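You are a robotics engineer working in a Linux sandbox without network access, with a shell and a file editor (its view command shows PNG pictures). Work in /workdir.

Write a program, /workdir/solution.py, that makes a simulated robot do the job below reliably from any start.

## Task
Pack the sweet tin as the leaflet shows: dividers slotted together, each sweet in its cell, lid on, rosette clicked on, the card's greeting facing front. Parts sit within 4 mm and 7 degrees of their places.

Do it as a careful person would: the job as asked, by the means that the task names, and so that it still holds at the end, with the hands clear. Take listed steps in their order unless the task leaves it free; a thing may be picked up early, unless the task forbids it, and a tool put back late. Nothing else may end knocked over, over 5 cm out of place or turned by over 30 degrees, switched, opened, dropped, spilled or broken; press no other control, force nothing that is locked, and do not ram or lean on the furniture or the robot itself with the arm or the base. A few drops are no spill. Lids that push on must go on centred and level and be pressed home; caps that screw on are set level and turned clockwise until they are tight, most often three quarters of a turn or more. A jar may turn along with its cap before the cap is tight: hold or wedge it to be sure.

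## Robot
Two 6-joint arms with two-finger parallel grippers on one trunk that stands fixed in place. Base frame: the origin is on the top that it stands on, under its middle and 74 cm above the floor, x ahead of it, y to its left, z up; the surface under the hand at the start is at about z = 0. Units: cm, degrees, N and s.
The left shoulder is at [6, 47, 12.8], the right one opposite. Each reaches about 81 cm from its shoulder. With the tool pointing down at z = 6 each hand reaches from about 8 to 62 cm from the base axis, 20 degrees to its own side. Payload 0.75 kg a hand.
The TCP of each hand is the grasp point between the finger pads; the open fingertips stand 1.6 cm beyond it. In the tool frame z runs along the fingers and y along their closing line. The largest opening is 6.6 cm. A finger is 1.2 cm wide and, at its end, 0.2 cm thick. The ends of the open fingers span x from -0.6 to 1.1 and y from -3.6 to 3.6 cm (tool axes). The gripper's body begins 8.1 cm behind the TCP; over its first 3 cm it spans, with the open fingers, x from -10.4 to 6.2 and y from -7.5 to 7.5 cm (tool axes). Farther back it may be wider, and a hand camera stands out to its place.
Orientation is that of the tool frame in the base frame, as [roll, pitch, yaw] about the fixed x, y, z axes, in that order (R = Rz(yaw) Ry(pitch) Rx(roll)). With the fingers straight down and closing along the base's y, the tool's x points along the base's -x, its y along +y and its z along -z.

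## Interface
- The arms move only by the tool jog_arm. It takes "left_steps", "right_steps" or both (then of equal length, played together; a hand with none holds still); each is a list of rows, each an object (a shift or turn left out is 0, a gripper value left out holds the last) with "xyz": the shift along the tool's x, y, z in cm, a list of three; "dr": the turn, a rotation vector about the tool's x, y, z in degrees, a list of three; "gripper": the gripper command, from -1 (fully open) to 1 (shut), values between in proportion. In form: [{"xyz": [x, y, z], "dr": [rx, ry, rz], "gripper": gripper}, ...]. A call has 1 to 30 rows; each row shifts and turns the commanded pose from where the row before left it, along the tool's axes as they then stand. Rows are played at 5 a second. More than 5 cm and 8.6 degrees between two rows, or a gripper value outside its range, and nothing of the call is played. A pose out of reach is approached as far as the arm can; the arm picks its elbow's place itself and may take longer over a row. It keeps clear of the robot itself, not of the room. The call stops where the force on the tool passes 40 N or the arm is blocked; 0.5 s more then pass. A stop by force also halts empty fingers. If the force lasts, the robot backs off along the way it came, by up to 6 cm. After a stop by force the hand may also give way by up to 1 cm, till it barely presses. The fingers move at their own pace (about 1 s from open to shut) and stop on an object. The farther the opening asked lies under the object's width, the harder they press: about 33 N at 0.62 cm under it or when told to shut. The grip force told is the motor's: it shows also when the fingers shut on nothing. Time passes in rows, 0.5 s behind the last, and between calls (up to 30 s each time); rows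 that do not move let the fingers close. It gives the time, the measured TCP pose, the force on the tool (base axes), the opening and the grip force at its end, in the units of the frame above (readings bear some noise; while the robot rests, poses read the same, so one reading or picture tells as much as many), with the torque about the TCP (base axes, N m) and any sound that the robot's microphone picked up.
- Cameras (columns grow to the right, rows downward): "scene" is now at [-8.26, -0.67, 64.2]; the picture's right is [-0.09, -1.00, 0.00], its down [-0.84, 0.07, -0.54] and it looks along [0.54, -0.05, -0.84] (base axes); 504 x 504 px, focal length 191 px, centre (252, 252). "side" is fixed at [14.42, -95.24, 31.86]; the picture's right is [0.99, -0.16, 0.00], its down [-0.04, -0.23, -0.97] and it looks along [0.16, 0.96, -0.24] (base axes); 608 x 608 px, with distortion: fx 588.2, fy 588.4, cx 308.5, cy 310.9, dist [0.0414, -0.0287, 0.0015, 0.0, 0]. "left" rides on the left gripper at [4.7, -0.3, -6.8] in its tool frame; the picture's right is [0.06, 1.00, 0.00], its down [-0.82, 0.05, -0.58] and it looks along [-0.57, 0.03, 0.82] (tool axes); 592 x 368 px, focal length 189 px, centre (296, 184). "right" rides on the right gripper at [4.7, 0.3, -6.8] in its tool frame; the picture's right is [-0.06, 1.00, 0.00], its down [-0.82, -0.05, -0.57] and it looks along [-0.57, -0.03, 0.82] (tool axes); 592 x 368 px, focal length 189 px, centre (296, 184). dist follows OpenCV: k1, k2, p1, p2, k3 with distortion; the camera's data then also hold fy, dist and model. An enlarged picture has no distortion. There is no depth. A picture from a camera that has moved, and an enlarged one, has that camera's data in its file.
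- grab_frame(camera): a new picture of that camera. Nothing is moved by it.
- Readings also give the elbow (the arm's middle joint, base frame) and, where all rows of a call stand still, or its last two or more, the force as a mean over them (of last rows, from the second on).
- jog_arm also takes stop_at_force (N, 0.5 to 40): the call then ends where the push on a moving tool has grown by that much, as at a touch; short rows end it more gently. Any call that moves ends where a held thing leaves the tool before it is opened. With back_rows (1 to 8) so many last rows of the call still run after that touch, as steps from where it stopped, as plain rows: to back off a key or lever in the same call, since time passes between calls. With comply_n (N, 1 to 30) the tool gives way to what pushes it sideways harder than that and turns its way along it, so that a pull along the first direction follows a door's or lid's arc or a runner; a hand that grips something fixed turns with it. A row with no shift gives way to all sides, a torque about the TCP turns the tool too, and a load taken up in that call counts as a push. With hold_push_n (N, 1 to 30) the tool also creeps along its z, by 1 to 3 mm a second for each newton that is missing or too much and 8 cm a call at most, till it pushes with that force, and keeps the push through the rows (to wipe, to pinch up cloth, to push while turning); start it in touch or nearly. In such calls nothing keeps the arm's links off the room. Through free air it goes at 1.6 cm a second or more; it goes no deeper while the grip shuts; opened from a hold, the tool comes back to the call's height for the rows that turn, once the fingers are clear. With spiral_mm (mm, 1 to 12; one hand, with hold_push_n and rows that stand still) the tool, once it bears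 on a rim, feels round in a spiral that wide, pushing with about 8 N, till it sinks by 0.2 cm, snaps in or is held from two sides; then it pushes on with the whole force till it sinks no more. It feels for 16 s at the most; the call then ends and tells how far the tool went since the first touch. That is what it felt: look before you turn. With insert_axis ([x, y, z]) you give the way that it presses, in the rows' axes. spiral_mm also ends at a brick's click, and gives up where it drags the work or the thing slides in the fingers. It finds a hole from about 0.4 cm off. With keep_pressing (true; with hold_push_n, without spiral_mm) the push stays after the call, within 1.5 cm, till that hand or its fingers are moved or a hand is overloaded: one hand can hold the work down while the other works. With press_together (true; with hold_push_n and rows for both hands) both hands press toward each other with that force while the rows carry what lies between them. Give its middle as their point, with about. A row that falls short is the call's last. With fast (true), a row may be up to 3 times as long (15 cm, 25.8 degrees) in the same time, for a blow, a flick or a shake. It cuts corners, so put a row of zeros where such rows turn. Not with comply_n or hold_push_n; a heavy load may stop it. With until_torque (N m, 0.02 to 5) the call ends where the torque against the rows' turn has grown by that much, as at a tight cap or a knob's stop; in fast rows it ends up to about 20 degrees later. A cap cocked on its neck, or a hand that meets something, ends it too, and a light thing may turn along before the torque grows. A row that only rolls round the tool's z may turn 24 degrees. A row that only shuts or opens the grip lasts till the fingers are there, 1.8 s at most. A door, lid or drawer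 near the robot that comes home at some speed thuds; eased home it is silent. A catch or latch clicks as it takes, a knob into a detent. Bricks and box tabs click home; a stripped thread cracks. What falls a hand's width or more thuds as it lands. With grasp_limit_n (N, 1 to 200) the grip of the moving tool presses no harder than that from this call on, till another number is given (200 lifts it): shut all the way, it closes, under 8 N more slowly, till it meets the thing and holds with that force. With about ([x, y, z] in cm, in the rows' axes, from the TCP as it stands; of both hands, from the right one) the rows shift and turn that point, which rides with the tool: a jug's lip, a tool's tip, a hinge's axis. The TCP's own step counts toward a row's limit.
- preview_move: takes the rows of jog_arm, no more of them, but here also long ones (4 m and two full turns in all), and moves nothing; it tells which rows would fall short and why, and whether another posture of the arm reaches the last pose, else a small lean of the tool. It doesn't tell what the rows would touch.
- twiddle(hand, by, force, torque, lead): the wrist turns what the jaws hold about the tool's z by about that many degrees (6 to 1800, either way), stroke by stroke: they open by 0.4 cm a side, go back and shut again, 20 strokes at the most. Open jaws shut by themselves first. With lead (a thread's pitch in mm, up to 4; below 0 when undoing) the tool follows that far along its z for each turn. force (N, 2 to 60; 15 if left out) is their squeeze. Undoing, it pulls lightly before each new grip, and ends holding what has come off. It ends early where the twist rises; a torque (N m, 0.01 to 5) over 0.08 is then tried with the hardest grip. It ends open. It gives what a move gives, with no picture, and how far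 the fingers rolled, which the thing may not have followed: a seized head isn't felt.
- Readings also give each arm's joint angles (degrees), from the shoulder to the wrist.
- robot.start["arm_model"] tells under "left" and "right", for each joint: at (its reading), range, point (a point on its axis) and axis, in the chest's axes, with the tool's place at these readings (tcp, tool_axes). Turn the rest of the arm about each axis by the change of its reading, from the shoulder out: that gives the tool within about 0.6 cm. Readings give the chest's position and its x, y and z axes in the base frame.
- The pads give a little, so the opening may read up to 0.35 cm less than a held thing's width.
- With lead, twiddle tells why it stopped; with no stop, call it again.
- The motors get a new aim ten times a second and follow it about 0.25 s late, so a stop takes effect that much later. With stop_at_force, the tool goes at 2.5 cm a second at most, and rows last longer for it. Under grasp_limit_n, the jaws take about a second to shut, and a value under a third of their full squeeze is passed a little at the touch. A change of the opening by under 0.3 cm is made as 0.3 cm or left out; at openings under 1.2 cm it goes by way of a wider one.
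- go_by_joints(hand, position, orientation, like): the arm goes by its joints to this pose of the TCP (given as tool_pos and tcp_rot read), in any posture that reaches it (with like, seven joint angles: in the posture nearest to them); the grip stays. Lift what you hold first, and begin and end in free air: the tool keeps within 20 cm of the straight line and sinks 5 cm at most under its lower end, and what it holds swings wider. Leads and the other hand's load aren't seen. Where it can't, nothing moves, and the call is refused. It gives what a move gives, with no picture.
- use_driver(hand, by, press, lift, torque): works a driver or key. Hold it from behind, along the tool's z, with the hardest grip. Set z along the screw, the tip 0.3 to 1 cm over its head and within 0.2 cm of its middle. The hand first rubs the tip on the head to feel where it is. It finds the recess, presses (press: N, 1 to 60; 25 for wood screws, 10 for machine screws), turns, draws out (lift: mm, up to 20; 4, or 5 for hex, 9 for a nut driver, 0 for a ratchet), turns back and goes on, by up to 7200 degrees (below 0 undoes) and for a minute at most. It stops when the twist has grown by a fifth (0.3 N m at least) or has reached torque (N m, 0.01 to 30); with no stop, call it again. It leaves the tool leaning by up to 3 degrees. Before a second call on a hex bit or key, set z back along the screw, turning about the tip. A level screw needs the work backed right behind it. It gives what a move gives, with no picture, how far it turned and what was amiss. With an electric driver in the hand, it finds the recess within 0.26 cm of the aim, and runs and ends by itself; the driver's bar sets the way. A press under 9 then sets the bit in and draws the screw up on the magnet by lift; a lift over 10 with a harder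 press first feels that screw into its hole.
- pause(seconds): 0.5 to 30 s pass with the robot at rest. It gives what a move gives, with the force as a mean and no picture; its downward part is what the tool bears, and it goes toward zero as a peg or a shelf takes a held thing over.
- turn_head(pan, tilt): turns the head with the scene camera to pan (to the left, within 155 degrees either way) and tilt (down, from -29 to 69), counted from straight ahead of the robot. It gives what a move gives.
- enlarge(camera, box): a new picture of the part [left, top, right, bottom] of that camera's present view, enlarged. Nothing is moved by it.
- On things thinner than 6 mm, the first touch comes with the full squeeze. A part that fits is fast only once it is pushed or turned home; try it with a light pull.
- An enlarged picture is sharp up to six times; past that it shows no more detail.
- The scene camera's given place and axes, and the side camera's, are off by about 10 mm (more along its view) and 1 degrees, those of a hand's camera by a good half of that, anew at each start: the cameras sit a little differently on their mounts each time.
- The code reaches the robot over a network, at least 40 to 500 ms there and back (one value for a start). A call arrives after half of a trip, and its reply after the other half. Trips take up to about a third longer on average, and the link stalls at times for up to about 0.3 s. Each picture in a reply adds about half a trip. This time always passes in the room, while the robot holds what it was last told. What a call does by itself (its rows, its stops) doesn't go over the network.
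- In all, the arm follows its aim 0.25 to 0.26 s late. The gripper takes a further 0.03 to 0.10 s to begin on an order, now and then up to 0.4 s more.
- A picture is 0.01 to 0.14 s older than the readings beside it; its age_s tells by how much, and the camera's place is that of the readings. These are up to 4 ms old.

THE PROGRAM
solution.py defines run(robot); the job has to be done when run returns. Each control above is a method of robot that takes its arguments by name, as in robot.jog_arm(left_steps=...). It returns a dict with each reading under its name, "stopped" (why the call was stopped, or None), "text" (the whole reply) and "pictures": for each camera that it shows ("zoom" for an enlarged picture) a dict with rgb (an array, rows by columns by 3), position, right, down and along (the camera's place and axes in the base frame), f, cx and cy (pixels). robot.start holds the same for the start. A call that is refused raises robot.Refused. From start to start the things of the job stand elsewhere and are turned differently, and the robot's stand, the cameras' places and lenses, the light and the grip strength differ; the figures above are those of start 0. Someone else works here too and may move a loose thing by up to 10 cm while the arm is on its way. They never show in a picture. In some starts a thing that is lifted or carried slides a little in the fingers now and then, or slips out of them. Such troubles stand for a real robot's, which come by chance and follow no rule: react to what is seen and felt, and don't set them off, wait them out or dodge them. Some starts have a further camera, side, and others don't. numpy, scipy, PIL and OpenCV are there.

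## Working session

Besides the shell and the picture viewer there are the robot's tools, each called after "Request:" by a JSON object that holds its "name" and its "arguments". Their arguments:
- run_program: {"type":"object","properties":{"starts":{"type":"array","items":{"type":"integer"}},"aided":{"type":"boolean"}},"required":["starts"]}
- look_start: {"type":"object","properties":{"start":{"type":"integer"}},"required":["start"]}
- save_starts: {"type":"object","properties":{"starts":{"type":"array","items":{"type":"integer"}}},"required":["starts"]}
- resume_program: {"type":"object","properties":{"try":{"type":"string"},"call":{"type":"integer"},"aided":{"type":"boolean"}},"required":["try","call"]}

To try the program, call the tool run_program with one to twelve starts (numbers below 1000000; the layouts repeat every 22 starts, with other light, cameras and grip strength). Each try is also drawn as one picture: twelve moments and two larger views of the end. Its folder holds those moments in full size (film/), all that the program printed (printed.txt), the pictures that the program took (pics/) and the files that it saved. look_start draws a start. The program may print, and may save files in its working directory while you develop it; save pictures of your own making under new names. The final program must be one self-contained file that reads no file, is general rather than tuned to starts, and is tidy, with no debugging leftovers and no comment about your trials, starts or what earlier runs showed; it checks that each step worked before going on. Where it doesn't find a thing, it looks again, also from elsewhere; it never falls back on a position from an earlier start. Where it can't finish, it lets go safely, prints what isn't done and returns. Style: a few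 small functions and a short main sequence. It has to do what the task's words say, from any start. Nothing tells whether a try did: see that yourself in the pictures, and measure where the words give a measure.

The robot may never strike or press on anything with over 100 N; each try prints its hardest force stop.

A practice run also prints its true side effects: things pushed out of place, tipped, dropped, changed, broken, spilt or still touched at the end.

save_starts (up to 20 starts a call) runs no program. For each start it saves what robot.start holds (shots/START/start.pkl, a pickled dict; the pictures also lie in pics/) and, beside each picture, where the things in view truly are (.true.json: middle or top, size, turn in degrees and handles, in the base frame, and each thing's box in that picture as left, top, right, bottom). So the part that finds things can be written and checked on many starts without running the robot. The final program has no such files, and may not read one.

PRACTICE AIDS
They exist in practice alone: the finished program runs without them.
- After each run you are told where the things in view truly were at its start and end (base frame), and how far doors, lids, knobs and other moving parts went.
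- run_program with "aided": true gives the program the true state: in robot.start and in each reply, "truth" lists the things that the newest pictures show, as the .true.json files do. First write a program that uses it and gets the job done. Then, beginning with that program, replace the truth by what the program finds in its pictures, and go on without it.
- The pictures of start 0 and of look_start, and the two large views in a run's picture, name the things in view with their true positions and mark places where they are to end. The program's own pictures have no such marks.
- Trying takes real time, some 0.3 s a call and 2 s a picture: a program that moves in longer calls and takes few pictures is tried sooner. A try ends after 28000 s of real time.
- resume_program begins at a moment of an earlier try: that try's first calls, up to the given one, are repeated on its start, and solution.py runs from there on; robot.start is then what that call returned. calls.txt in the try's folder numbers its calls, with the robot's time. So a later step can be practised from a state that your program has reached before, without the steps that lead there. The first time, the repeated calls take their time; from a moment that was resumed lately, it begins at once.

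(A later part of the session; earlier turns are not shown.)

```bash
cd /workdir && cat src/f_bench.py
```

```text
# ---------------------------------------------------------------- the bench

TABLE = (29, 2), (27, 52)
HEAD_POSES = [(0, 58), (18, 66), (-18, 50)]
TOUR = [(14, 26, 0), (33, 26, 0), (30, 8, -150), (18, 12, -80)]


def apart(thing, A, B):
    """How far any corner of the thing moves between two poses."""
    corners = box(*np.outer(thing.extent, [-0.5, 0.5]) * thing.oblong, [0, thing.height])
    return norm(apply(A, corners) - apply(B, corners), axis=1).max()


def those(kind, things):
    return [(thing, T) for thing, T in things if isinstance(thing, kind)]


class Bench:
    """The robot, its last survey of the table, and the tin with what has gone into it."""

    def __init__(self, robot):
        self.robot, self.scene = robot, Camera(robot)
        self.arms = Arm(robot, 'left'), Arm(robot, 'right')
        self.tiles, self.views, self.loose, self.tried = [], [], {}, []
        self.tin, self.ready, self.packed, self.errand = None, False, [], None

    @property
    def closed(self):
        return any(thing is LID for thing, _ in self.packed)

    def contents(self, tin=None):
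        return [(thing, (self.tin if tin is None else tin) @ place) for thing, place in self.packed]

    def looks(self, tin, others=()):
        """What the tin is known by just now, and the bodies that hide parts of that."""
        if self.closed:
            return CLOSED_TIN, bodies([*others, *those(Rosette, self.contents(tin))])
        if those(Lid, others):
            return GLAZED_TIN, bodies(others)
        return Tin(Grid(those(Divider, self.packed))), bodies([*others, *those(Sweet, self.contents(tin))])

    def park(self, but=None):
        for arm in self.arms:
            if arm is not but:
                arm.park()

    def survey(self):
        """Pictures the table from the head in enlarged tiles, with the arms out of the way."""
        self.park()
        self.scene.look()
        self.tiles = [self.scene.zoom(box([x, x + 29], [y, y + 38], [0, 4])) for x in (2, 29) for y in (-53, -17, 19)]
        self.views, self.loose = self.tiles, {}

    def tour(self):
        """Pictures the table from elsewhere: from each hand in turn, held high over it."""
        self.views = []
        for arm in self.arms:
            self.park(but=arm)
            arm.grip(FULL_OPENING)
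            for T in filter(arm.reaches, [hand(x, y * arm.sign, 17, yaw * arm.sign, 15) for x, y, yaw in TOUR]):
                arm.travel(T, 14)
                self.views.append(arm.camera.look())

    def nearest(self, point):
        """Those of the last pictures of the table that were taken nearest to a point."""
        least = min((norm(view.place[:3, 3] - point) for view in self.views if view.takes_in(point)), default=np.inf)
        return [view for view in self.views if norm(view.place[:3, 3] - point) < 1.3 * least]

    def find(self, thing):
        """Where such things stand free, going by the last pictures of the table."""
        if thing not in self.loose:
            if not self.views:
                self.survey()
            self.loose[thing] = []
            self.seek(thing)
        return self.loose[thing]

    def seek(self, thing, lift=0., slant=0.):
        """Notes such things that stand on the table or, with lift (cm), that have come to lie on the tin."""
        spread = (1, 1, 0.2 + slant / 6, slant, slant, 8 * thing.oblong)
        avoid = [] if lift else [(self.tin, np.add(LID.extent, 1))]
        for guess in search(self.views, thing, *TABLE, avoid, most=10, lift=lift):
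            views = self.nearest(guess[:3, 3])
            fit = Fit(views, thing, guess, spread, 1.2)
            if thing.label is not None:
                fit = Fit(views, thing, right_way_round(views, thing, fit.pose), spread, 0.4)
            if (fit.quality > 0.7 and thing.stands(views, fit.pose) and (lift or not self.holds(fit.pose))
                    and all(norm((fit.pose - T)[:2, 3]) > 2 for T in self.loose[thing])):
                self.loose[thing].append(fit.pose)

    def clutter(self):
        """The points of the table between the trays that something other than the tin covers."""
        points, _ = colour_map([], None, (25, 0), (18, 24), 0, 0.2)
        rgb = np.max([view.colours(view.pixels(points)) for view in self.tiles], 0)
        tint = cv2.blur(rgb / (rgb[..., 1:2] + 1), (3, 3))
        own = np.min([TIN.beyond(apply(inv(self.tin), points - [behind, 0, 0])) for behind in (0, 2.5)], 0) < 0.2
        taken = (abs(tint - np.median(tint[~own], 0)).max(-1) > 0.08) & ~own
        return points[cv2.morphologyEx(taken.astype(np.uint8), cv2.MORPH_OPEN, np.ones((5, 5))) > 0]

    def wariness(self, T):
        """A cost for taking hold at the tool pose T where much the same has been tried in this step."""
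        return 0.3 * sum(norm(twist(inv(tool) @ T) / [2, 2, 1, 8, 8, 25]) < 1 for tool in self.tried)

    def holds(self, T):
        """Whether the pose T lies in or over the tin."""
        return TIN.beyond((inv(self.tin) @ T)[:3, 3]) < 0

    def opening(self, thing, T):
        """How wide the fingers open round the thing at T: inside the tin, no wider than need be."""
        return thing.width + thing.release if self.holds(T) else thing.opening

    def locate_tin(self):
        """Finds the tin with the head's camera and levels that camera by it; gives the picture."""
        self.park()
        for pan, tilt in HEAD_POSES:
            self.robot.turn_head(pan=pan, tilt=tilt)
            view = self.tin_in(self.scene.look())
            if view:
                return view
        self.robot.turn_head(pan=HEAD_POSES[0][0], tilt=HEAD_POSES[0][1])
        raise Trouble('the tin is not to be seen')

    def tin_in(self, wide):
        for guess in search([wide], CLOSED_TIN if self.closed else TIN, *TABLE, cell=0.3, most=3):
            if self.tin is not None and abs(wrap(heading(guess) - heading(self.tin))) > 90:
                guess = guess @ pose(rz=180)
            if not self.packed:
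                self.scene.balance(wide, guess)
            view, (shell, covers) = self.scene.zoom_on(TIN, guess, 3), self.looks(guess)
            fit = best_fit([view], shell, guess, FREE, 1.5, covers, enough=0.7, also=2 * box([-1, 0, 1], [-1, 0, 1], [0]))
            if fit.quality > 0.7:
                self.tin = on_table(fit.pose)
                self.scene.levelling = self.tin @ inv(fit.pose) @ self.scene.levelling
                view.place = self.tin @ inv(fit.pose) @ view.place
                return view
        return None

    def sight_tin(self, views, others=()):
        """The tin's pose as a hand's camera has it, with those other things before it."""
        shell, covers = self.looks(self.tin, others)
        fit = Fit(views, shell, self.tin, (0.3, 0.3, 0.1, 0.3, 0.3, 0.7), 1., covers)
        if min(fit.shares) < 0.33:
            raise Trouble('the tin is not where it was')
        self.tin = on_table(fit.pose)
        return fit.pose


# ---------------------------------------------------------------- taking and putting

class Errand:
    """A thing's way from its source to its goal (in the tin's frame), the arm and its grasp on the thing."""

    def __init__(self, thing, source, goal, arm, grasp):
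        self.thing, self.source, self.goal, self.arm, self.grasp = thing, source, goal, arm, grasp
        self.arrived = False


def crowding(tool, fingers, things):
    """A cost that grows as the fingers, with the tool at that pose, come near those things."""
    gap = min(thing.distance(apply(inv(T) @ tool, fingers)).min() for thing, T in things)
    return 15 * max(0, 0.35 - gap) ** 2


def plan(bench, thing, sources, place):
    """The easiest errand from one of the sources to the place in the tin."""
    inside = [(TIN, bench.tin), *bench.contents()]
    around = inside + [(sweet, T) for sweet in SWEETS.values() if isinstance(thing, Sweet) for T in bench.find(sweet)]

    def rank(arm, grasp, poses, things):
        ranked = []
        for T in poses:
            cost = arm.effort(raised(T @ grasp, thing.heights[0])) + bench.wariness(T @ grasp)
            if cost < 100:
                near = [(other, P) for other, P in things if other is TIN or 1 < norm((P - T)[:2, 3]) < 14]
                ranked.append((cost + crowding(T @ grasp, sweeps[bench.opening(thing, T)], near), T))
        return sorted(ranked, key=lambda entry: entry[0])[:3]

    sweeps = {opening: Fingers(opening).sweep(thing.width) for opening in (thing.opening, thing.width + thing.release)}
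    options = []
    for arm in bench.arms:
        for grasp in thing.grasps:
            picks = rank(arm, grasp, [T @ pose(rz=turn) for T in sources for turn in thing.turns], around)
            puts = rank(arm, grasp, [bench.tin @ place @ pose(rz=turn) for turn in thing.turns], inside)
            slant_and_height = norm(grasp[:2, 2]) + 2 * apply(grasp, PADS)[2]
            options += [(a + b + slant_and_height, arm, T, grasp, P) for a, T in picks for b, P in puts]
    for cost, arm, T, grasp, P in sorted(options, key=lambda option: option[0])[:24]:
        bench.park(but=arm)
        arm.grip(bench.opening(thing, T))
        if all(arm.reaches(raised(Q @ grasp, thing.heights[0]), Q @ grasp) for Q in (T, P)):
            print('plan', thing.name, arm.side, round(cost, 2), twist(T), twist(P), twist(pose(ry=180) @ grasp)[3:])  #D
            bench.tried.append(T @ grasp)
            return Errand(thing, T, inv(bench.tin) @ P, arm, grasp)
    raise Trouble('no hand can bring the %s to its place' % thing.name if sources else 'no %s is to be seen' % thing.name)


def centred(thing, held):
    """The pose in the hand that a thing takes on as the pads close on it."""
    if thing.width == thing.extent[1] and thing.oblong:
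        twisted = np.degrees(np.cross(held[:3, 1] * np.sign(held[1, 1]), [0, 1, 0]))
        held = pose(*PADS, *twisted) @ inv(pose(*PADS)) @ held
    return pose(y=-held[1, 3]) @ held


def take(bench, arm, thing, T, grasp):
    """Steers the hand down to the thing by sight and grips it."""
    bench.park(but=arm)
    arm.grip(bench.opening(thing, T))
    in_tin = inv(bench.tin) @ T

    def sight(T, slack=1.5, sag=0.3):
        if thing.lookout is not None and bench.holds(T):
            return bench.sight_tin([arm.camera.look()], [(thing, T)]) @ in_tin
        fit = best_fit(arm.camera.study(thing, T), thing, T, (1, 1, sag, 0, 0, 4 * thing.oblong), slack)
        if fit.quality < 0.6 or fit.seen < 20:
            raise Trouble('the %s is not where it was' % thing.name)
        return fit.pose

    clear = max(thing.height, bench.holds(T) * TIN.height - T[2, 3]) - apply(grasp, [0, 0, 1.6])[2] + 0.7
    arm.travel(raised(T @ grasp, clear + 2.5), 9)
    for height in (clear, 0):
        for _ in range(4):
            before, T = T, sight(T)
            if height or apart(thing, before, T) < 0.4:
                break
            arm.move(raised(T @ grasp, clear), 2., 0.15)
        arm.move(raised(T @ grasp, height), 2. if height else 0.7, 0.15)
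    T = sight(T, 0.6, 0.03 if thing is CARD else 0.3)
    if norm((T @ grasp - arm.tool)[:3, 3]) > 0.8:
        raise Trouble('the %s is not between the fingers' % thing.name)
    width = arm.grip(0, thing.squeeze)
    print('took', thing.name, width, twist(inv(T @ grasp) @ arm.tool).round(2))  #D
    if not thing.width - 0.4 < width < thing.width + 0.3:
        raise Trouble('the fingers did not close on the %s' % thing.name)
    arm.load = centred(thing, inv(arm.tool) @ T)


def let_go(arm, thing):
    """Opens the fingers clear of the thing and draws them up."""
    arm.load = None
    arm.grip(min(max(arm.opening, thing.width - 0.2) + thing.release, FULL_OPENING))
    arm.rise(4.)


def carry(bench, errand):
    """Draws the thing up from where it stood and brings it over its goal."""
    arm, thing = errand.arm, errand.thing
    top = max(T[2, 3] + other.height for other, T in [(CARD, pose(z=TRAY)), *bench.contents()])
    arm.rise(2., 0.7)
    arm.travel(raised(bench.tin @ errand.goal, thing.heights[0] + 0.4) @ inv(arm.load),
               top + 1.3 + (arm.tool - arm.tool @ arm.load)[2, 3])


def sight_load(arm, thing, views, covers):
    """How the thing sits in the hand; as before, if that is not to be made out."""
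    fit = best_fit(views, thing, arm.tool @ arm.load, thing.play, 0.8, covers, apply(inv(arm.load), PADS), 0.6)
    return inv(arm.tool) @ fit.pose if fit.quality > 0.4 and fit.seen > 40 else arm.load


def line_up(bench, errand, nudge):
    """Lowers the held thing in stages, lining it up by sight at each; gives its goal in the room.

    A divider is measured only above the rim, as the walls shade its ends farther down."""
    arm, thing, stage = errand.arm, errand.thing, 0
    for _ in range(12):
        views = arm.camera.study(thing, arm.tool @ arm.load)
        tin = bench.sight_tin(views[:1], [(thing, arm.tool @ arm.load)])
        if stage == 0 or not isinstance(thing, Divider):
            arm.load = sight_load(arm, thing, views, bodies(bench.contents(tin)) * thing.blends_in)
        goal = tin @ errand.goal @ pose(y=nudge)
        print('stage', stage, 'miss', twist(inv(raised(goal, thing.heights[stage])) @ arm.tool @ arm.load), 'held', twist(pose(ry=180) @ arm.load))  #D
        stage += apart(thing, arm.tool @ arm.load, raised(goal, thing.heights[stage])) < 2 * thing.tolerance
        if stage == len(thing.heights):
            return goal
        arm.move(raised(goal, thing.heights[stage]) @ inv(arm.load), 0.6, 0.7 * thing.tolerance)
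    raise Trouble('the %s does not line up' % thing.name)


def goes_in(errand, goal):
    """Lowers the lined-up thing the rest of the way, unless it catches on something."""
    arm, thing = errand.arm, errand.thing
    top, bottom = thing.heights[-1], thing.drop
    for height in np.linspace(top, bottom, int((top - bottom) / 1.7) + 2)[1:]:
        T = raised(goal, height) @ inv(arm.load)
        arm.move(T, 0.6)
        print('down', twist(inv(goal) @ arm.tool @ arm.load), arm.reply[arm.side + '_ft_force'])  #D
        if not thing.push and (arm.tool - T)[2, 3] > (0.5 if height > bottom else thing.last_bit):
            arm.rise(2.5, 0.7)
            return False
        if not thing.push and norm((arm.tool - T)[:3, 3]) > thing.tolerance:
            arm.move(T, 0.6, 0.7 * thing.tolerance, 3)
    return True


def press_on_top(arm, thing, T):
    """Presses the thing at T home with the ends of the shut fingers."""
    top = T @ pinch(0, thing.height + 0.5, heading(inv(T) @ arm.tool @ pose(rz=90)) - 90)
    arm.grip(0)
    arm.move(raised(top, 1.5), 1., 0.1)
    arm.press(30)
    arm.rise(4.)


def put(bench, errand):
    """Sets the held thing in its place, presses it home if it is a tight fit, and lets go."""
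    arm, thing = errand.arm, errand.thing
    carry(bench, errand)
    errand.arrived = True
    if not any(goes_in(errand, line_up(bench, errand, nudge)) for nudge in (0, 0.2, -0.2)):
        raise Trouble('the %s does not go in' % thing.name)
    heard = arm.press(thing.push, thing.spiral) if thing.push else ''
    print('pressed', thing.push and (twist(inv(bench.tin @ errand.goal) @ arm.tool @ arm.load), heard))  #D
    let_go(arm, thing)
    if thing.sound not in heard:
        press_on_top(arm, thing, bench.tin @ errand.goal)


def inspect(bench, errand):
    """The pose in the tin's frame at which the thing has come to rest; None if it is not by its goal."""
    arm, thing, goal = errand.arm, errand.thing, bench.tin @ errand.goal
    if thing.lookout is None:
        lookout = raised(goal @ errand.grasp, 5.)
    else:
        lookout = min((goal @ pose(rz=turn) @ thing.lookout for turn in (0, 180)), key=arm.effort)
        arm.grip(FULL_OPENING)
    if norm(twist(inv(lookout) @ arm.tool)) > 4:
        arm.move(lookout)
    views = arm.camera.study(thing, goal)
    tin = bench.tin if thing is LID else bench.sight_tin(views[:1], [(thing, goal)])
    covers = bodies(bench.contents(tin)) * thing.blends_in
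    fit = best_fit(views, thing, tin @ errand.goal, thing.rest, 1., covers, enough=0.75, also=thing.hitches)
    print('inspect', thing.name, round(fit.quality, 2), fit.shares, twist(inv(tin @ errand.goal) @ fit.pose))  #D
    found = right_way_round(views, thing, fit.pose) if thing is CARD else fit.pose
    return inv(tin) @ found if max(fit.shares) > 0.4 and thing.stands(views, found) else None
```

```bash
cd /workdir && cat src/fb_strays.py src/g_job.py; cat dev/dbg.py; cat build.py
```

```text
# ---------------------------------------------------------------- sweets that have tumbled

def tipped(T):
    return np.degrees(np.arccos(np.clip(T[2, 2], -1, 1)))


def slanted_grasps(arm, middle, rolls=(0,)):
    """Tool poses within the arm's reach, from all round and at any slant, that have that point between the pads."""
    poses = [pose(*middle) @ pinch(0, 0, yaw, tilt, roll)
             for yaw in range(0, 360, 15) for tilt in (-35, -20, 0, 15, 28) for roll in rolls]
    return [T for T in poses if arm.effort(T) + arm.effort(raised(T, 6)) < 100]


def look_round(bench, arm, spot):
    """Close pictures of a spot from three sides."""
    bench.park(but=arm)
    arm.grip(FULL_OPENING)
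    bearing, views = np.degrees(np.arctan2(*(spot - arm.shoulder)[1::-1])), []
    for turn in (-100, 0, 100):
        stations = [pose(*spot[:2], rz=bearing + turn) @ hand(-back, 0, 11, 0, tilt) for back, tilt in ((5, 0), (3, -15))]
        for T in filter(arm.reaches, stations):
            arm.travel(T, 11)
            arm.camera.look()
            views.append(arm.camera.zoom(spot + box([-4, 4], [-4, 4], [0])))
            break
    return views


def find_stray(bench, sweet, things):
    """The nearer arm and the lie of such a sweet that is not among the known things; None if none shows."""

    def lie_at(views, near):
        return lie(views, sweet, near, TIN.floor * bench.holds(pose(*near)), things)

    last = max(bench.arms, key=lambda arm: arm.last_held[0]).last_held[1]
    patches = search(bench.views, sweet, *TABLE, [(T, (4, 4)) for other, T in things if other is sweet], most=12, least=0.05)
    spots = [apply(T, [0, 0, 2.3]) for T in patches if T[0, 3] < max(45, last[0] + 6)][:7]
    spots += list(apply(bench.tin, box([-8.25, -2.75, 2.75, 8.25], [-5.5, 0, 5.5], [2.5]))) * (bench.views is not bench.tiles)
    lies = [lie_at(bench.nearest(spot), spot) for spot in spots]
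    print('patches', *['%s %d %.1f;' % (L[:3, 3].round(1), tipped(L), score) for L, score in lies if score > 1.5])  #D
    for _ in range(3):
        L, score = max(lies, key=lambda entry: entry[1] - 0.12 * norm(entry[0][:2, 3] - last[:2]), default=(None, 0))
        if L is None:
            break
        lies = [entry for entry in lies if norm((entry[0] - L)[:2, 3]) > 2 and entry[1] > 1.5]
        arm = min(bench.arms, key=lambda arm: norm(L[:3, 3] - arm.shoulder))
        views = look_round(bench, arm, L[:3, 3]) if score > 1.5 else []
        if views:
            L, score = lie_at(views, L[:3, 3])
            print('stray', sweet.name, len(views), L[:3, 3], tipped(L).round(), L[:3, 2], score.round(1))  #D
            if score > 3.1:
                return arm, L
    return None, None


def tumbled_grasp(bench, arm, sweet, L, spot, things):
    """For a sweet that lies at L: the tool's pose and opening to take it, and the pose to set it on the spot with."""
    downs, skin, options = slanted_grasps(arm, spot), apply(L, sweet.skin()[0]), []
    near = [(thing, T) for thing, T in things if thing.oblong or norm((T - L)[:2, 3]) < 9]
    for T in slanted_grasps(arm, L[:3, 3], (0, -12, 12) if bench.holds(L) else (0,)):
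        across = apply(inv(T), skin)[:, 1]
        T, opening = T @ pose(y=(across.min() + across.max()) / 2), np.ptp(across) + (0.45 if bench.holds(L) else 1)
        fingers, upright = Fingers(opening).sweep(np.ptp(across) - 0.2), T[:3, :3].T @ L[:3, 2]
        down = min(downs, key=lambda D: np.degrees(np.arccos(np.clip(D[2, :3] @ upright, -1, 1))) / 40 + 0.01 * norm(D[:3, 1] - T[:3, 1]))
        cost = tipped(down @ inv(T) @ L) / 40 + abs(upright[1]) + arm.effort(T) + arm.effort(down) + bench.wariness(T)
        options += [(cost + 0.6 * up + 2 * crowding(raised(T, up), fingers, near), raised(T, up), opening, down)
                    for up in (0, 0.4, 0.8, 1.2)]
    for cost, T, opening, down in sorted(options, key=lambda option: option[0])[:16]:
        arm.grip(opening)
        if arm.reaches(raised(T, 6), T, raised(T, 6), raised(down, 6), down):
            print('stand up', round(cost, 2), twist(pose(ry=180) @ T)[3:], apply(T, PADS) - L[:3, 3], round(opening, 1), tipped(down @ inv(T) @ L).round(), spot)  #D
            return T, opening, down
    raise Trouble('no hand can get at the tumbled %s' % sweet.name)


def stand_up(bench, arm, sweet, L, things):
    """Takes a sweet that lies at L and sets it on a free spot, as nearly upright as the wrist can turn it."""
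    taken = np.vstack([bench.clutter(), apply(bench.tin, box(np.arange(-11.3, 12), np.arange(-8.5, 9), [0]))])
    spots = box(np.arange(12, 37, 1.5), np.arange(-18, 19, 1.5), [sweet.middle])
    stretch, room = norm(spots - arm.shoulder, axis=1), norm(spots[:, None, :2] - taken[:, :2], axis=-1).min(1)
    spot = spots[np.argmax(np.minimum(room, 7) - 0.1 * stretch - 10 * (stretch > 53))]
    T, opening, down = tumbled_grasp(bench, arm, sweet, L, spot, things)
    bench.tried.append(T)
    arm.move(raised(T, 10.5 - T[2, 3]))
    arm.move(raised(T, 3.5), 2., 0.12)
    arm.move(T, 0.7, 0.15)
    try:
        if not 2.7 < arm.grip(0, sweet.squeeze) < opening - 0.3:
            raise Trouble('the fingers did not close on the tumbled %s' % sweet.name)
        arm.load = centred(sweet, inv(arm.tool) @ L)
        print('took stray', arm.opening, twist(inv(T) @ arm.tool))  #D
        down = raised(down, 0.15 - apply(down @ arm.load, sweet.skin()[0])[:, 2].min())
        arm.rise(10 - arm.tool[2, 3], 1.)
        arm.move(raised(down, 10 - down[2, 3]), 2.)
        arm.move(down, 1., 0.2)
        arm.load = None
        arm.grip(arm.opening + 0.6)
    finally:
        let_go(arm, sweet)


def recover(bench, sweet):
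    """Looks for such a sweet that has gone astray, and stands it up if need be; False if none shows."""
    things = [(TIN, bench.tin), *bench.contents(), *((other, T) for other in SWEETS.values() for T in bench.find(other))]
    arm, L = find_stray(bench, sweet, things)
    if L is None:
        return False
    if tipped(L) < 18 and L[2, 3] < 3.2:
        bench.loose[sweet].append(pose(*L[:2, 3], TIN.floor if bench.holds(L) else TRAY))
    else:
        stand_up(bench, arm, sweet, L, things)
        bench.survey()
    return True


# ---------------------------------------------------------------- getting ready

FAR_STATIONS = [(-12, 8, 14, -50, 0), (-8, 8, 13, -90, 0), (-10, 14, 12, -60, 0)]
STATIONS = [(0, 6, 12, -90, 0), (2, 12, 15, -100, -10), (-4, 5, 11, 0, 0), (0, -2, 12, 60, 20), (6, 6, 11, -160, 10),
            (0, 18, 13, -80, 0)]


def calibrate(bench, arm, stations):
    """Learns the arm's camera mount and joint offsets by looking at the tin from stations; gives the views."""
    (x, y), s, mounts, sightings, views = bench.tin[:2, 3], arm.sign, [], [], []
    bench.park(but=arm)
    arm.grip(FULL_OPENING)
    for dx, dy, z, yaw, tilt in stations:
        T = hand(x + dx, y + dy * s, z, yaw * s, tilt)
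        if arm.reaches(T):
            arm.travel(T, 9)
            view = arm.camera.look()
            views.append(view)
            mounts += [mount for mount in [fit_mount(arm, view)] if mount is not None]
            fit = Fit([view], TIN, bench.tin, FREE, 1.5 if sightings else 3.)
            if mounts and fit.quality > 0.6:
                arm.camera.balance(view, fit.pose)
                sightings.append((arm.q, inv(view.place) @ fit.pose, fit.doubt))
                view.place = bench.tin @ inv(fit.pose) @ view.place
                misses = fit_joint_offsets(arm, np.median(mounts, 0), bench.tin, sightings)
    if len(sightings) < 0.6 * len(views) or not views or np.std(misses) > 2.5:
        raise Trouble('the %s hand does not see the tin where it should be' % arm.side)
    print('calibrated', arm.side, len(sightings), np.std(misses).round(2), arm.offsets.round(2), twist(arm.base).round(2), len(mounts), np.median(mounts, 0), np.ptp(mounts, axis=0)[:3])  #D
    return views


def find_berth(bench):
    """A free place for the tin, square to the robot, where both hands reach all over it."""
    taken, quarters = bench.clutter(), round(heading(bench.tin) / 90)
    places = [pose(20 if quarters % 2 else 22, y, rz=90 * quarters) for y in np.arange(-8, 10, 0.2)]
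    return max(places, key=lambda T: TIN.beyond(apply(inv(T), taken)).min(initial=1.) - 0.05 * abs(T[1, 3] - 2 * (quarters % 2 == 0)))


def wall_grasp(bench, goal):
    """A free hand and its grasp on a wall of the tin, by which it can slide the tin to goal."""
    walls = [pose(rz=90 * k) @ pose(x=(TIN.extent[k % 2] - TIN.wall) / 2) for k in range(4)]
    grasps = [wall @ hand(0, 0, TIN.height + 0.4, yaw) for wall in walls for yaw in (-90, 90)]
    options = [(arm.effort(bench.tin @ G) + arm.effort(goal @ G) + 0.1 * (bench.tin @ G)[0, 3], arm, G)
               for arm in bench.arms if arm.load is None for G in grasps]
    for cost, arm, grasp in sorted(options, key=lambda option: option[0]):
        arm.grip(TIN.opening)
        if cost < 100 and arm.reaches(raised(bench.tin @ grasp, 4), bench.tin @ grasp, goal @ grasp):
            return arm, grasp
    return None, None


def draw_tin_near(bench):
    """Where the tin stands off its berth, a free hand takes it by a wall and slides it there."""
    goal = find_berth(bench)
    print('tin', twist(bench.tin), 'berth', twist(goal))  #D
    if bench.closed or apart(TIN, bench.tin, goal) < 3:
        return
    arm, grasp = wall_grasp(bench, goal)
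    if arm is None:
        return
    if not bench.ready:
        calibrate(bench, arm, FAR_STATIONS)
    take(bench, arm, TIN, bench.tin, grasp)
    arm.load, start = None, on_table(arm.tool @ inv(grasp))
    for share in (0.3, 0.65, 1):
        arm.move(start @ pose(*share * twist(inv(start) @ goal)) @ grasp, 1.5, 0.3 if share == 1 else None)
    let_go(arm, TIN)
    bench.locate_tin()


def get_ready(bench):
    """Brings the tin within reach, tunes both arms by it and finds its front."""
    bench.locate_tin()
    bench.survey()
    draw_tin_near(bench)
    before = bench.tin
    views = [view for arm in bench.arms for view in calibrate(bench, arm, STATIONS)] + [bench.locate_tin()]
    if apart(TIN, before, bench.tin) > 0.5:
        raise Trouble('the tin has moved')
    bench.tin, bench.ready = right_way_round(views, TIN, bench.tin), True
    print('ready', twist(bench.tin))  #D


# ---------------------------------------------------------------- the job

CHART = ['RGWR', 'YRYG', 'WYGW']
FILLING = ([(LONG, pose(0, y, TIN.floor)) for y in (2.75, -2.75)]
           + [(SHORT, pose(x, 0, TIN.floor, rz=90)) for x in (-5.5, 5.5, 0)]
           + [(sweet, pose(5.5 * c - 8.25, 5.5 - 5.5 * r, TIN.floor))
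              for letter, sweet in SWEETS.items() for r in range(3) for c in range(4) if CHART[r][c] == letter])
STEPS = FILLING + [(LID, pose(z=LID.seat)), (ROSETTE, pose(z=LID.seat + LID.knob)),
                   (CARD, pose(0, LID.slot, LID.seat + LID.plate))]


def remaining(bench, steps=STEPS):
    return [(thing, place) for thing, place in steps if all(norm((place - P)[:3, 3]) > 0.1 for _, P in bench.packed)]


def seated(thing, goal, found):
    miss = twist(inv(goal) @ found)
    return norm(miss[:2]) < thing.leeway and miss[2] < 0.35 and norm(miss[3:]) < 4


def sources(bench, thing):
    """Where to fetch such a thing from; one that has strayed into the tin comes first."""
    needed = sum(other is thing for other, _ in remaining(bench))
    for look in (bench.survey, bench.tour):
        if len(bench.find(thing)) < needed:
            look()
            bench.find(thing)
            bench.seek(thing)
        for _ in range(4):
            if len(bench.find(thing)) >= needed or not isinstance(thing, Sweet) or not recover(bench, thing):
                break
    for lift in (0, 2.5, LID.seat + LID.plate - TRAY):
        if thing in (LID, ROSETTE) and not bench.find(thing):
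            bench.seek(thing, lift, 5 * thing.oblong)
    found = bench.find(thing)
    if len(found) < needed and bench.errand and bench.errand.arrived:
        raise Trouble('a %s has gone astray' % thing.name)
    return [T for T in found if bench.holds(T)] or found


def install(bench, thing, place):
    """Brings one thing to its place, going on from wherever an earlier go was broken off."""
    for _ in range(4):
        errand = bench.errand
        if errand is None or errand.arm.load is None:
            found = inspect(bench, errand) if errand and errand.arrived else None
            if found is not None and seated(thing, errand.goal, found):
                bench.packed.append((thing, errand.goal))
                bench.errand, bench.tried = None, []
                return
            errand = bench.errand = plan(bench, thing, sources(bench, thing) if found is None else [bench.tin @ found], place)
            errand.arrived = found is not None
            bench.loose[thing] = [T for T in bench.find(thing) if norm((T - errand.source)[:2, 3]) > 1]
            bench.views = []
            take(bench, errand.arm, thing, errand.source, errand.grasp)
        put(bench, errand)
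    raise Trouble('the %s does not sit right' % thing.name)


def recheck(bench):
    """Looks over the filled tin, and takes the sweets off the record that no longer sit in their places."""
    view = bench.locate_tin()
    for sweet, goal in those(Sweet, bench.packed):
        found = Fit([view], sweet, bench.tin @ goal, sweet.rest, 0.8).pose
        print('recheck', sweet.name, sweet.stands([view], found), twist(inv(bench.tin @ goal) @ found)[:3])  #D
        if not (sweet.stands([view], found) and seated(sweet, bench.tin @ goal, found)):
            found = inspect(bench, plan(bench, sweet, [bench.tin @ goal], goal))
            if found is None or not seated(sweet, goal, found):
                bench.packed = [(thing, place) for thing, place in bench.packed if place is not goal]


def put_back(bench):
    """Sets down what a hand still holds where it was taken from."""
    errand = bench.errand
    if errand and errand.arm.load is not None:
        arm, T = errand.arm, errand.source @ inv(errand.arm.load)
        arm.travel(raised(T, 6), 9)
        with suppress(Trouble):
            arm.move(T, 0.6)
        let_go(arm, errand.thing)


def draw_back(bench):
    """Takes both hands up and out of the way; a hand that holds something keeps it."""
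    for arm in bench.arms:
        if arm.tool[2, 3] < 12:
            if arm.load is None:
                arm.grip(min(arm.opening + 0.8, FULL_OPENING))
            arm.rise(12 - arm.tool[2, 3])
    bench.park()


def persist(bench, step, *details):
    """Does a step; after any trouble, draws back, takes stock and tries again."""
    for go in range(8):
        try:
            if go:
                draw_back(bench)
            if go and bench.ready:
                with suppress(Trouble):
                    bench.locate_tin()
                bench.survey()
                draw_tin_near(bench)
            return step(bench, *details)
        except (Trouble, bench.robot.Refused) as error:
            print('TROUBLE', error)  #D
            trouble = error
    raise Trouble(trouble)


def pack(bench, steps):
    for thing, place in remaining(bench, steps):
        persist(bench, install, thing, place)


def run(robot):
    bench = Bench(robot)
    try:
        persist(bench, get_ready)
        pack(bench, FILLING)
        persist(bench, recheck)
        pack(bench, STEPS)
    except Trouble as trouble:
        print('Not done, as %s: %s' % (trouble, ', '.join(thing.name for thing, _ in remaining(bench))))
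    for step in (put_back, draw_back, draw_back):
        with suppress(Trouble, robot.Refused):
            step(bench)


def said(arm):  #D
    return [l for l in arm.reply['text'].split('\n') if not l.startswith(('left_', 'right_', 'time', 'chest', 'head'))]  #D
from sol import *
import pickle, json, glob, sys
sys.path.insert(0,'/workdir')
from mont import mont
np.set_printoptions(precision=2,suppress=True,linewidth=180)
def bgr(view,scale=1): return cv2.resize(np.clip(view.rgb[...,::-1],0,255).astype(np.uint8),None,fx=scale,fy=scale,interpolation=cv2.INTER_CUBIC)
def dot(im,p,c,scale,r=1): cv2.circle(im,tuple(np.round((p+.5)*scale-.5).astype(int).tolist()),r,c,-1)
def draw(view,fit=None,scale=1,im=None):
    if im is None: im=bgr(view,scale)
    for t in getattr(fit,'traces',[]):
        if t.view is view:
            for p,e in zip(view.pixels(apply(fit.pose,t.points)),t.misses(fit.pose)): dot(im,p,(0,255,0) if abs(e)<.6 else (255,255,0) if e>0 else (255,0,255),scale,0 if scale<2 else 1)
    return im
def draw_model(view,thing,T,scale=1,im=None,c=(255,0,0)):
    if im is None: im=bgr(view,scale)
    P=np.vstack([outline(view,m.parts((inv(T)@view.place)[:3,3]),T)[0] for m in (thing,*thing.fittings)])
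    for p in view.pixels(apply(T,P)): dot(im,p,c,scale,0 if scale<2 else 1)
    return im
def truth(n):
    T={}
    for f in glob.glob(f'/workdir/shots/{n%22}/pics/*.true.json'):
        for t in json.load(open(f))['things']: T[(t['name'],tuple(t['centre']))]=t
    return list(T.values())
def load(run): return pickle.load(open(glob.glob(f'/workdir/runs/{run}*/log.pkl')[0],'rb'))
def scene_views(n):
    log=load(f'007_start{n}'); P=[list(r['pictures'].values())[0] for k,_,r,_ in log if k in('grab_frame','enlarge')]
    S=Camera(None); V=[S.view(p) for p in P]
    c=search(V[:1],TIN,(30,0),(22,25),cell=.3); S.balance(V[0],c[0]); V=[S.view(p) for p in P]
    f=Fit(V[1:],TIN,c[0],FREE,1.5); S.levelling=on_table(f.pose)@inv(f.pose)
    return [S.view(p) for p in P],on_table(f.pose),f
def sdf(view,parts,T,px):
    out=[]
    for p in parts:
        c=in_front(apply(inv(view.place)@T,p))
        if len(c)<3: continue
        a=view.project(c); a=a[cv2.convexHull(a.astype(np.float32),returnPoints=False)[:,0]]
        d=np.roll(a,-1,0)-a; n=d[:,::-1]*[1,-1]/(norm(d,axis=1)[:,None]+1e-9)
        out.append((px@n.T-(a*n).sum(1)).max(1))
    return np.min(out,0)
def shape_fit(groups,make,p0,spread,rounds=4,slack=.6,ps=.3):
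    """groups: list of [views, pose]"""
    p0=np.array(p0,float); p=p0.copy(); n=len(p); T0=[g[1] for g in groups]; X=np.zeros((len(groups),6))
    for it in range(rounds):
        th=make(*p); data=[]; fits=[]
        for g,(V,T) in enumerate(groups):
            T=T0[g]@pose(*X[g]); f=Fit(V,th,T,np.zeros(6),slack); fits.append(f)
            for v in V:
                P,N=outline(v,th.parts((inv(T)@v.place)[:3,3]),T); u=th.shows(P,(inv(T)@v.place)[:3,3]); P,N=P[u],N[u]
                if len(P)==0: continue
                px=v.pixels(apply(T,P)); off,_=find_edges(v,px,N,th,max(3,int(slack/2**it*v.f/norm((inv(T)@v.place)[:3,3])))); ok=np.isfinite(off)
                data.append((g,v,(px+N*off[:,None])[ok]))
        def fun(z):
            th=make(*(p0+z[:n])); return np.concatenate([sdf(v,th.parts((inv(T0[g])@v.place)[:3,3]),T0[g]@pose(*z[n+6*g:n+6*g+6]),px) for g,v,px in data])
        z,A=least_squares(fun,np.r_[p-p0,X.ravel()],np.r_[np.ones(n)*ps,np.tile(np.maximum(spread,1e-3),len(groups))],max(1.5,8/2**it),4)
        p=p0+z[:n]; X=z[n:].reshape(-1,6); r=fun(z)
    print('shape',np.round(p,3).tolist(),len(r),(abs(r)<1.5).mean().round(2),r[abs(r)<1.5].std().round(2))
    return make(*p),[T@pose(*x) for T,x in zip(T0,X)]
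def mosaics():
    for d in sorted(glob.glob('/workdir/runs/014_*')+glob.glob('/workdir/runs/007_*'),key=lambda d:int(d.split('start')[1])):
        log=pickle.load(open(d+'/log.pkl','rb'))
        yield int(d.split('start')[1]),[list(r['pictures'].values())[0] for k,_,r,_ in log if k in('grab_frame','enlarge')],d
import sol, os
TR={'n':0,'on':True}
def keep(v):
    if not hasattr(v,'file') or not os.path.exists(f'fits/{v.file}'):
        TR['v']=TR.get('v',0)+1; v.file=f"v{TR['v']}.png"; cv2.imwrite('fits/'+v.file,v.rgb.round().clip(0,255).astype(np.uint8),[cv2.IMWRITE_PNG_COMPRESSION,1])
    return v.file,v.f,v.centre,v.place,v.robot_row
def note(f,views,thing,guess,spread,slack=1.,covers=(),pivot=(0,0,0),enough=0,also=()):
    if not TR['on'] or isinstance(thing,Fingers): return
    TR['n']+=1; os.makedirs('fits',exist_ok=True)
    if len(views)<=3: print(f"  #{TR['n']} {thing.name} q{f.quality:.2f} w{min(f.shares):.2f} n{f.seen} d",twist(inv(guess)@f.pose))
    elif f.quality>.5: print(f"  #{TR['n']} scene {thing.name} q{f.quality:.2f} n{f.seen}",twist(f.pose)[[0,1,2,5]])
    pickle.dump(([keep(v) for v in views],thing.name if not thing.fittings else thing.fittings[0].bodies,guess,spread,slack,list(covers),pivot),open(f"fits/{TR['n']}.pkl",'wb'))
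def trace():
    init,best=sol.Fit.__init__,sol.best_fit
    def new(self,*a,**k):
        init(self,*a,**k); note(self,*a,**k)
    def newbest(*a,**k):
        on=TR['on']; TR['on']=False
        try: f=best(*a,**k)
        finally: TR['on']=on
        note(f,*a,**k); return f
    sol.Fit.__init__=new; sol.best_fit=newbest
def checkpoints(robot):
    persist=sol.persist
    def new(bench,*a):
        persist(bench,*a); views=bench.views; bench.views=[]; loose=bench.loose; bench.loose={}
        W=[(c,c.wide) for c in (bench.scene,*[x.camera for x in bench.arms])]
        for c,_ in W: c.wide=None
        save_state(robot,bench,'s%d'%len(bench.packed)); bench.views=views; bench.loose=loose
        for c,w in W: c.wide=w
        sys.stdout.flush()
    sol.persist=new
def go_on(robot,run,k):
    call=int([l for l in open(glob.glob(f'/workdir/runs/{run}*/printed.txt')[0]) if l.startswith(f'STATE s{k} ')][0].split()[3])
    b=load_state(robot,run,f's{k}',call)
    for a in b.arms: a.take(robot.jog_arm(left_steps=[{}]))
    return b
def things(): return {t.name:t for t in (TIN,GLAZED_TIN,CLOSED_TIN,LID,CARD,LONG,SHORT,ROSETTE,*SWEETS.values())}
def refit(run,k):
    V,name,guess,spread,slack,covers,P=pickle.load(open(glob.glob(f'/workdir/runs/{run}*/fits/{k}.pkl')[0],'rb'))
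    d=glob.glob(f'/workdir/runs/{run}*/fits/')[0]
    W=V; V=[View({'rgb':cv2.imread(d+a) if isinstance(a,str) else a,'f':f,'cx':c[0]+.5,'cy':c[1]+.5},p) for a,f,c,p,*_ in V]
    for v,w in zip(V,W): v.robot_row=w[4] if len(w)>4 else 0
    if isinstance(name,str): th=things()[name]
    else: th=Tin(Grid([])); th.fittings[0].bodies=name
    return V,th,guess,spread,slack,covers,P
def show(run,ks,cols=3,scale=1,out='/workdir/v/a.png'):
    ims=[]
    for k in ks:
        a=refit(run,k); f=best_fit(*a)
        for v in a[0]:
            im=draw_model(v,a[1],f.pose,scale); im=draw(v,f,scale,im); cv2.putText(im,f'{k} q{f.quality:.2f}',(5,15),0,.5,(0,255,255)); ims.append(im)
    mont(ims,cols,out)
def save_state(robot,bench,tag,**extra):
    objs=[bench,bench.scene,*bench.arms,*[a.camera for a in bench.arms]]
    for o in objs: o.robot=None
    pickle.dump((bench,extra,TR['n']),open(f'state_{tag}.pkl','wb'))
    for o in objs: o.robot=robot
    print('STATE',tag,'call',len(robot.log)-1+TR.get('base',0),'time',max(a.reply['time'] for a in bench.arms))
def load_state(robot,run,tag,call=0):
    TR['base']=call
    bench,extra,n=pickle.load(open(glob.glob(f'/workdir/runs/{run}*/state_{tag}.pkl')[0],'rb'))
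    for o in [bench,bench.scene,*bench.arms,*[a.camera for a in bench.arms]]: o.robot=robot
    T=things(); bench.packed=[(T[t.name],p) for t,p in bench.packed]; bench.loose={T[t.name]:v for t,v in bench.loose.items()}
    for a in bench.arms: a.load=getattr(a,"load",None); a.command=None; a.last_held=getattr(a,"last_held",(0,np.zeros(3)))
    bench.ready=getattr(bench,'ready',True); bench.tried=[]; bench.errand=getattr(bench,'errand',None)
    if bench.errand: bench.errand.thing=T[bench.errand.thing.name]
    return bench
def basin(run,k,amp,n=10,spread=None,slack=None):
    V,th,g,sp,sl,cv,pv=refit(run,k); rng=np.random.default_rng(0)
    sp=sp if spread is None else spread; sl=slack or sl
    f0=Fit(V,th,g,sp,sl,cv,pv); print(k,th.name,'q%.2f'%f0.quality,f0.seen,twist(inv(g)@f0.pose),f0.doubt)
    F=[Fit(V,th,f0.pose@pose(*rng.uniform(-1,1,6)*amp),sp,sl,cv,pv) for _ in range(n)]
    print('   ',' '.join(f'{f.quality*100:.0f}:{apart(th,f.pose,f0.pose):.2f}' for f in F))
import functools
@functools.lru_cache(None)
def pic_files(run):
    F=sorted([f for f in glob.glob(f'/workdir/runs/{run}*/pics/*.png') if '/000_' not in f],key=lambda f:int(f.split('/')[-1].split('_')[0]))
    K=[i for i,l in enumerate(load(run)) if l[0] in('grab_frame','enlarge')]
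    return dict(zip(K,F))
def pic(run,call):
    f=pic_files(run)[call]
    p=json.load(open(f[:-4]+'.json')); p['rgb']=cv2.imread(f)[...,::-1]; return p
def draw_lie(v,th,T,scale=1):
    im=bgr(v,scale); P,N,K=th.skin(); W=apply(T,P); vis=((v.place[:3,3]-W)*(N@T[:3,:3].T)).sum(1)>0
    for p,k in zip(v.pixels(W[vis]),K[vis]): dot(im,p,[(255,0,0),(0,255,255),(255,0,255)][k],scale,1)
    return im
def tip(T): return np.degrees(np.arccos(T[2,2])).round(0), np.degrees(np.arctan2(T[1,2],T[0,2])).round(0)
def show_lies(items,out='/workdir/v/a.png',mask=True,redo=False,scale=.5):
    ims=[]
    for run,k in items:
        V,th,L,near,_,others,s=refit(run,k)
        W=refit(run,k)[0]
        if redo: L,s=lie(W,th,near,others); print(run,k,th.name,L[:3,3],tip(L),s.round(1))
        for v in V:
            im=draw_lie(v,th,L); m=np.zeros(v.rgb.shape,np.uint8); m[...,1]=255*(th.colour(v.rgb)>0); m[...,2]=255*(blend(v.rgb,*th.garnish)>0); m[...,0]=255*robot_black(v.rgb)
            c=v.pixels(L[:3,3]); r=3.6*v.f/norm(L[:3,3]-v.place[:3,3]); M=np.array([[100/r,0,100-c[0]*100/r],[0,100/r,100-c[1]*100/r]])
            im=cv2.warpAffine(bgr(v),M,(200,200),flags=cv2.INTER_AREA); P,N,K=th.skin(); X=apply(L,P); vis=((v.place[:3,3]-X)*(N@L[:3,:3].T)).sum(1)>0
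            for p,kk in zip(v.pixels(X[vis])@M[:,:2].T+M[:,2],K[vis]): dot(im,p,[(255,0,0),(0,255,255),(255,0,255)][kk],1,0)
            ims+=[im]+[cv2.warpAffine(m,M,(200,200))]*mask
        ims+=[ims[-1]*0]*((3-len(V))*(1+mask))
    mont(ims,6,out)
import glob,sys
src=''.join(open(f).read() for f in sorted(glob.glob('/workdir/src/*.py')))
open('/workdir/dev/sol.py','w').write(src)
```

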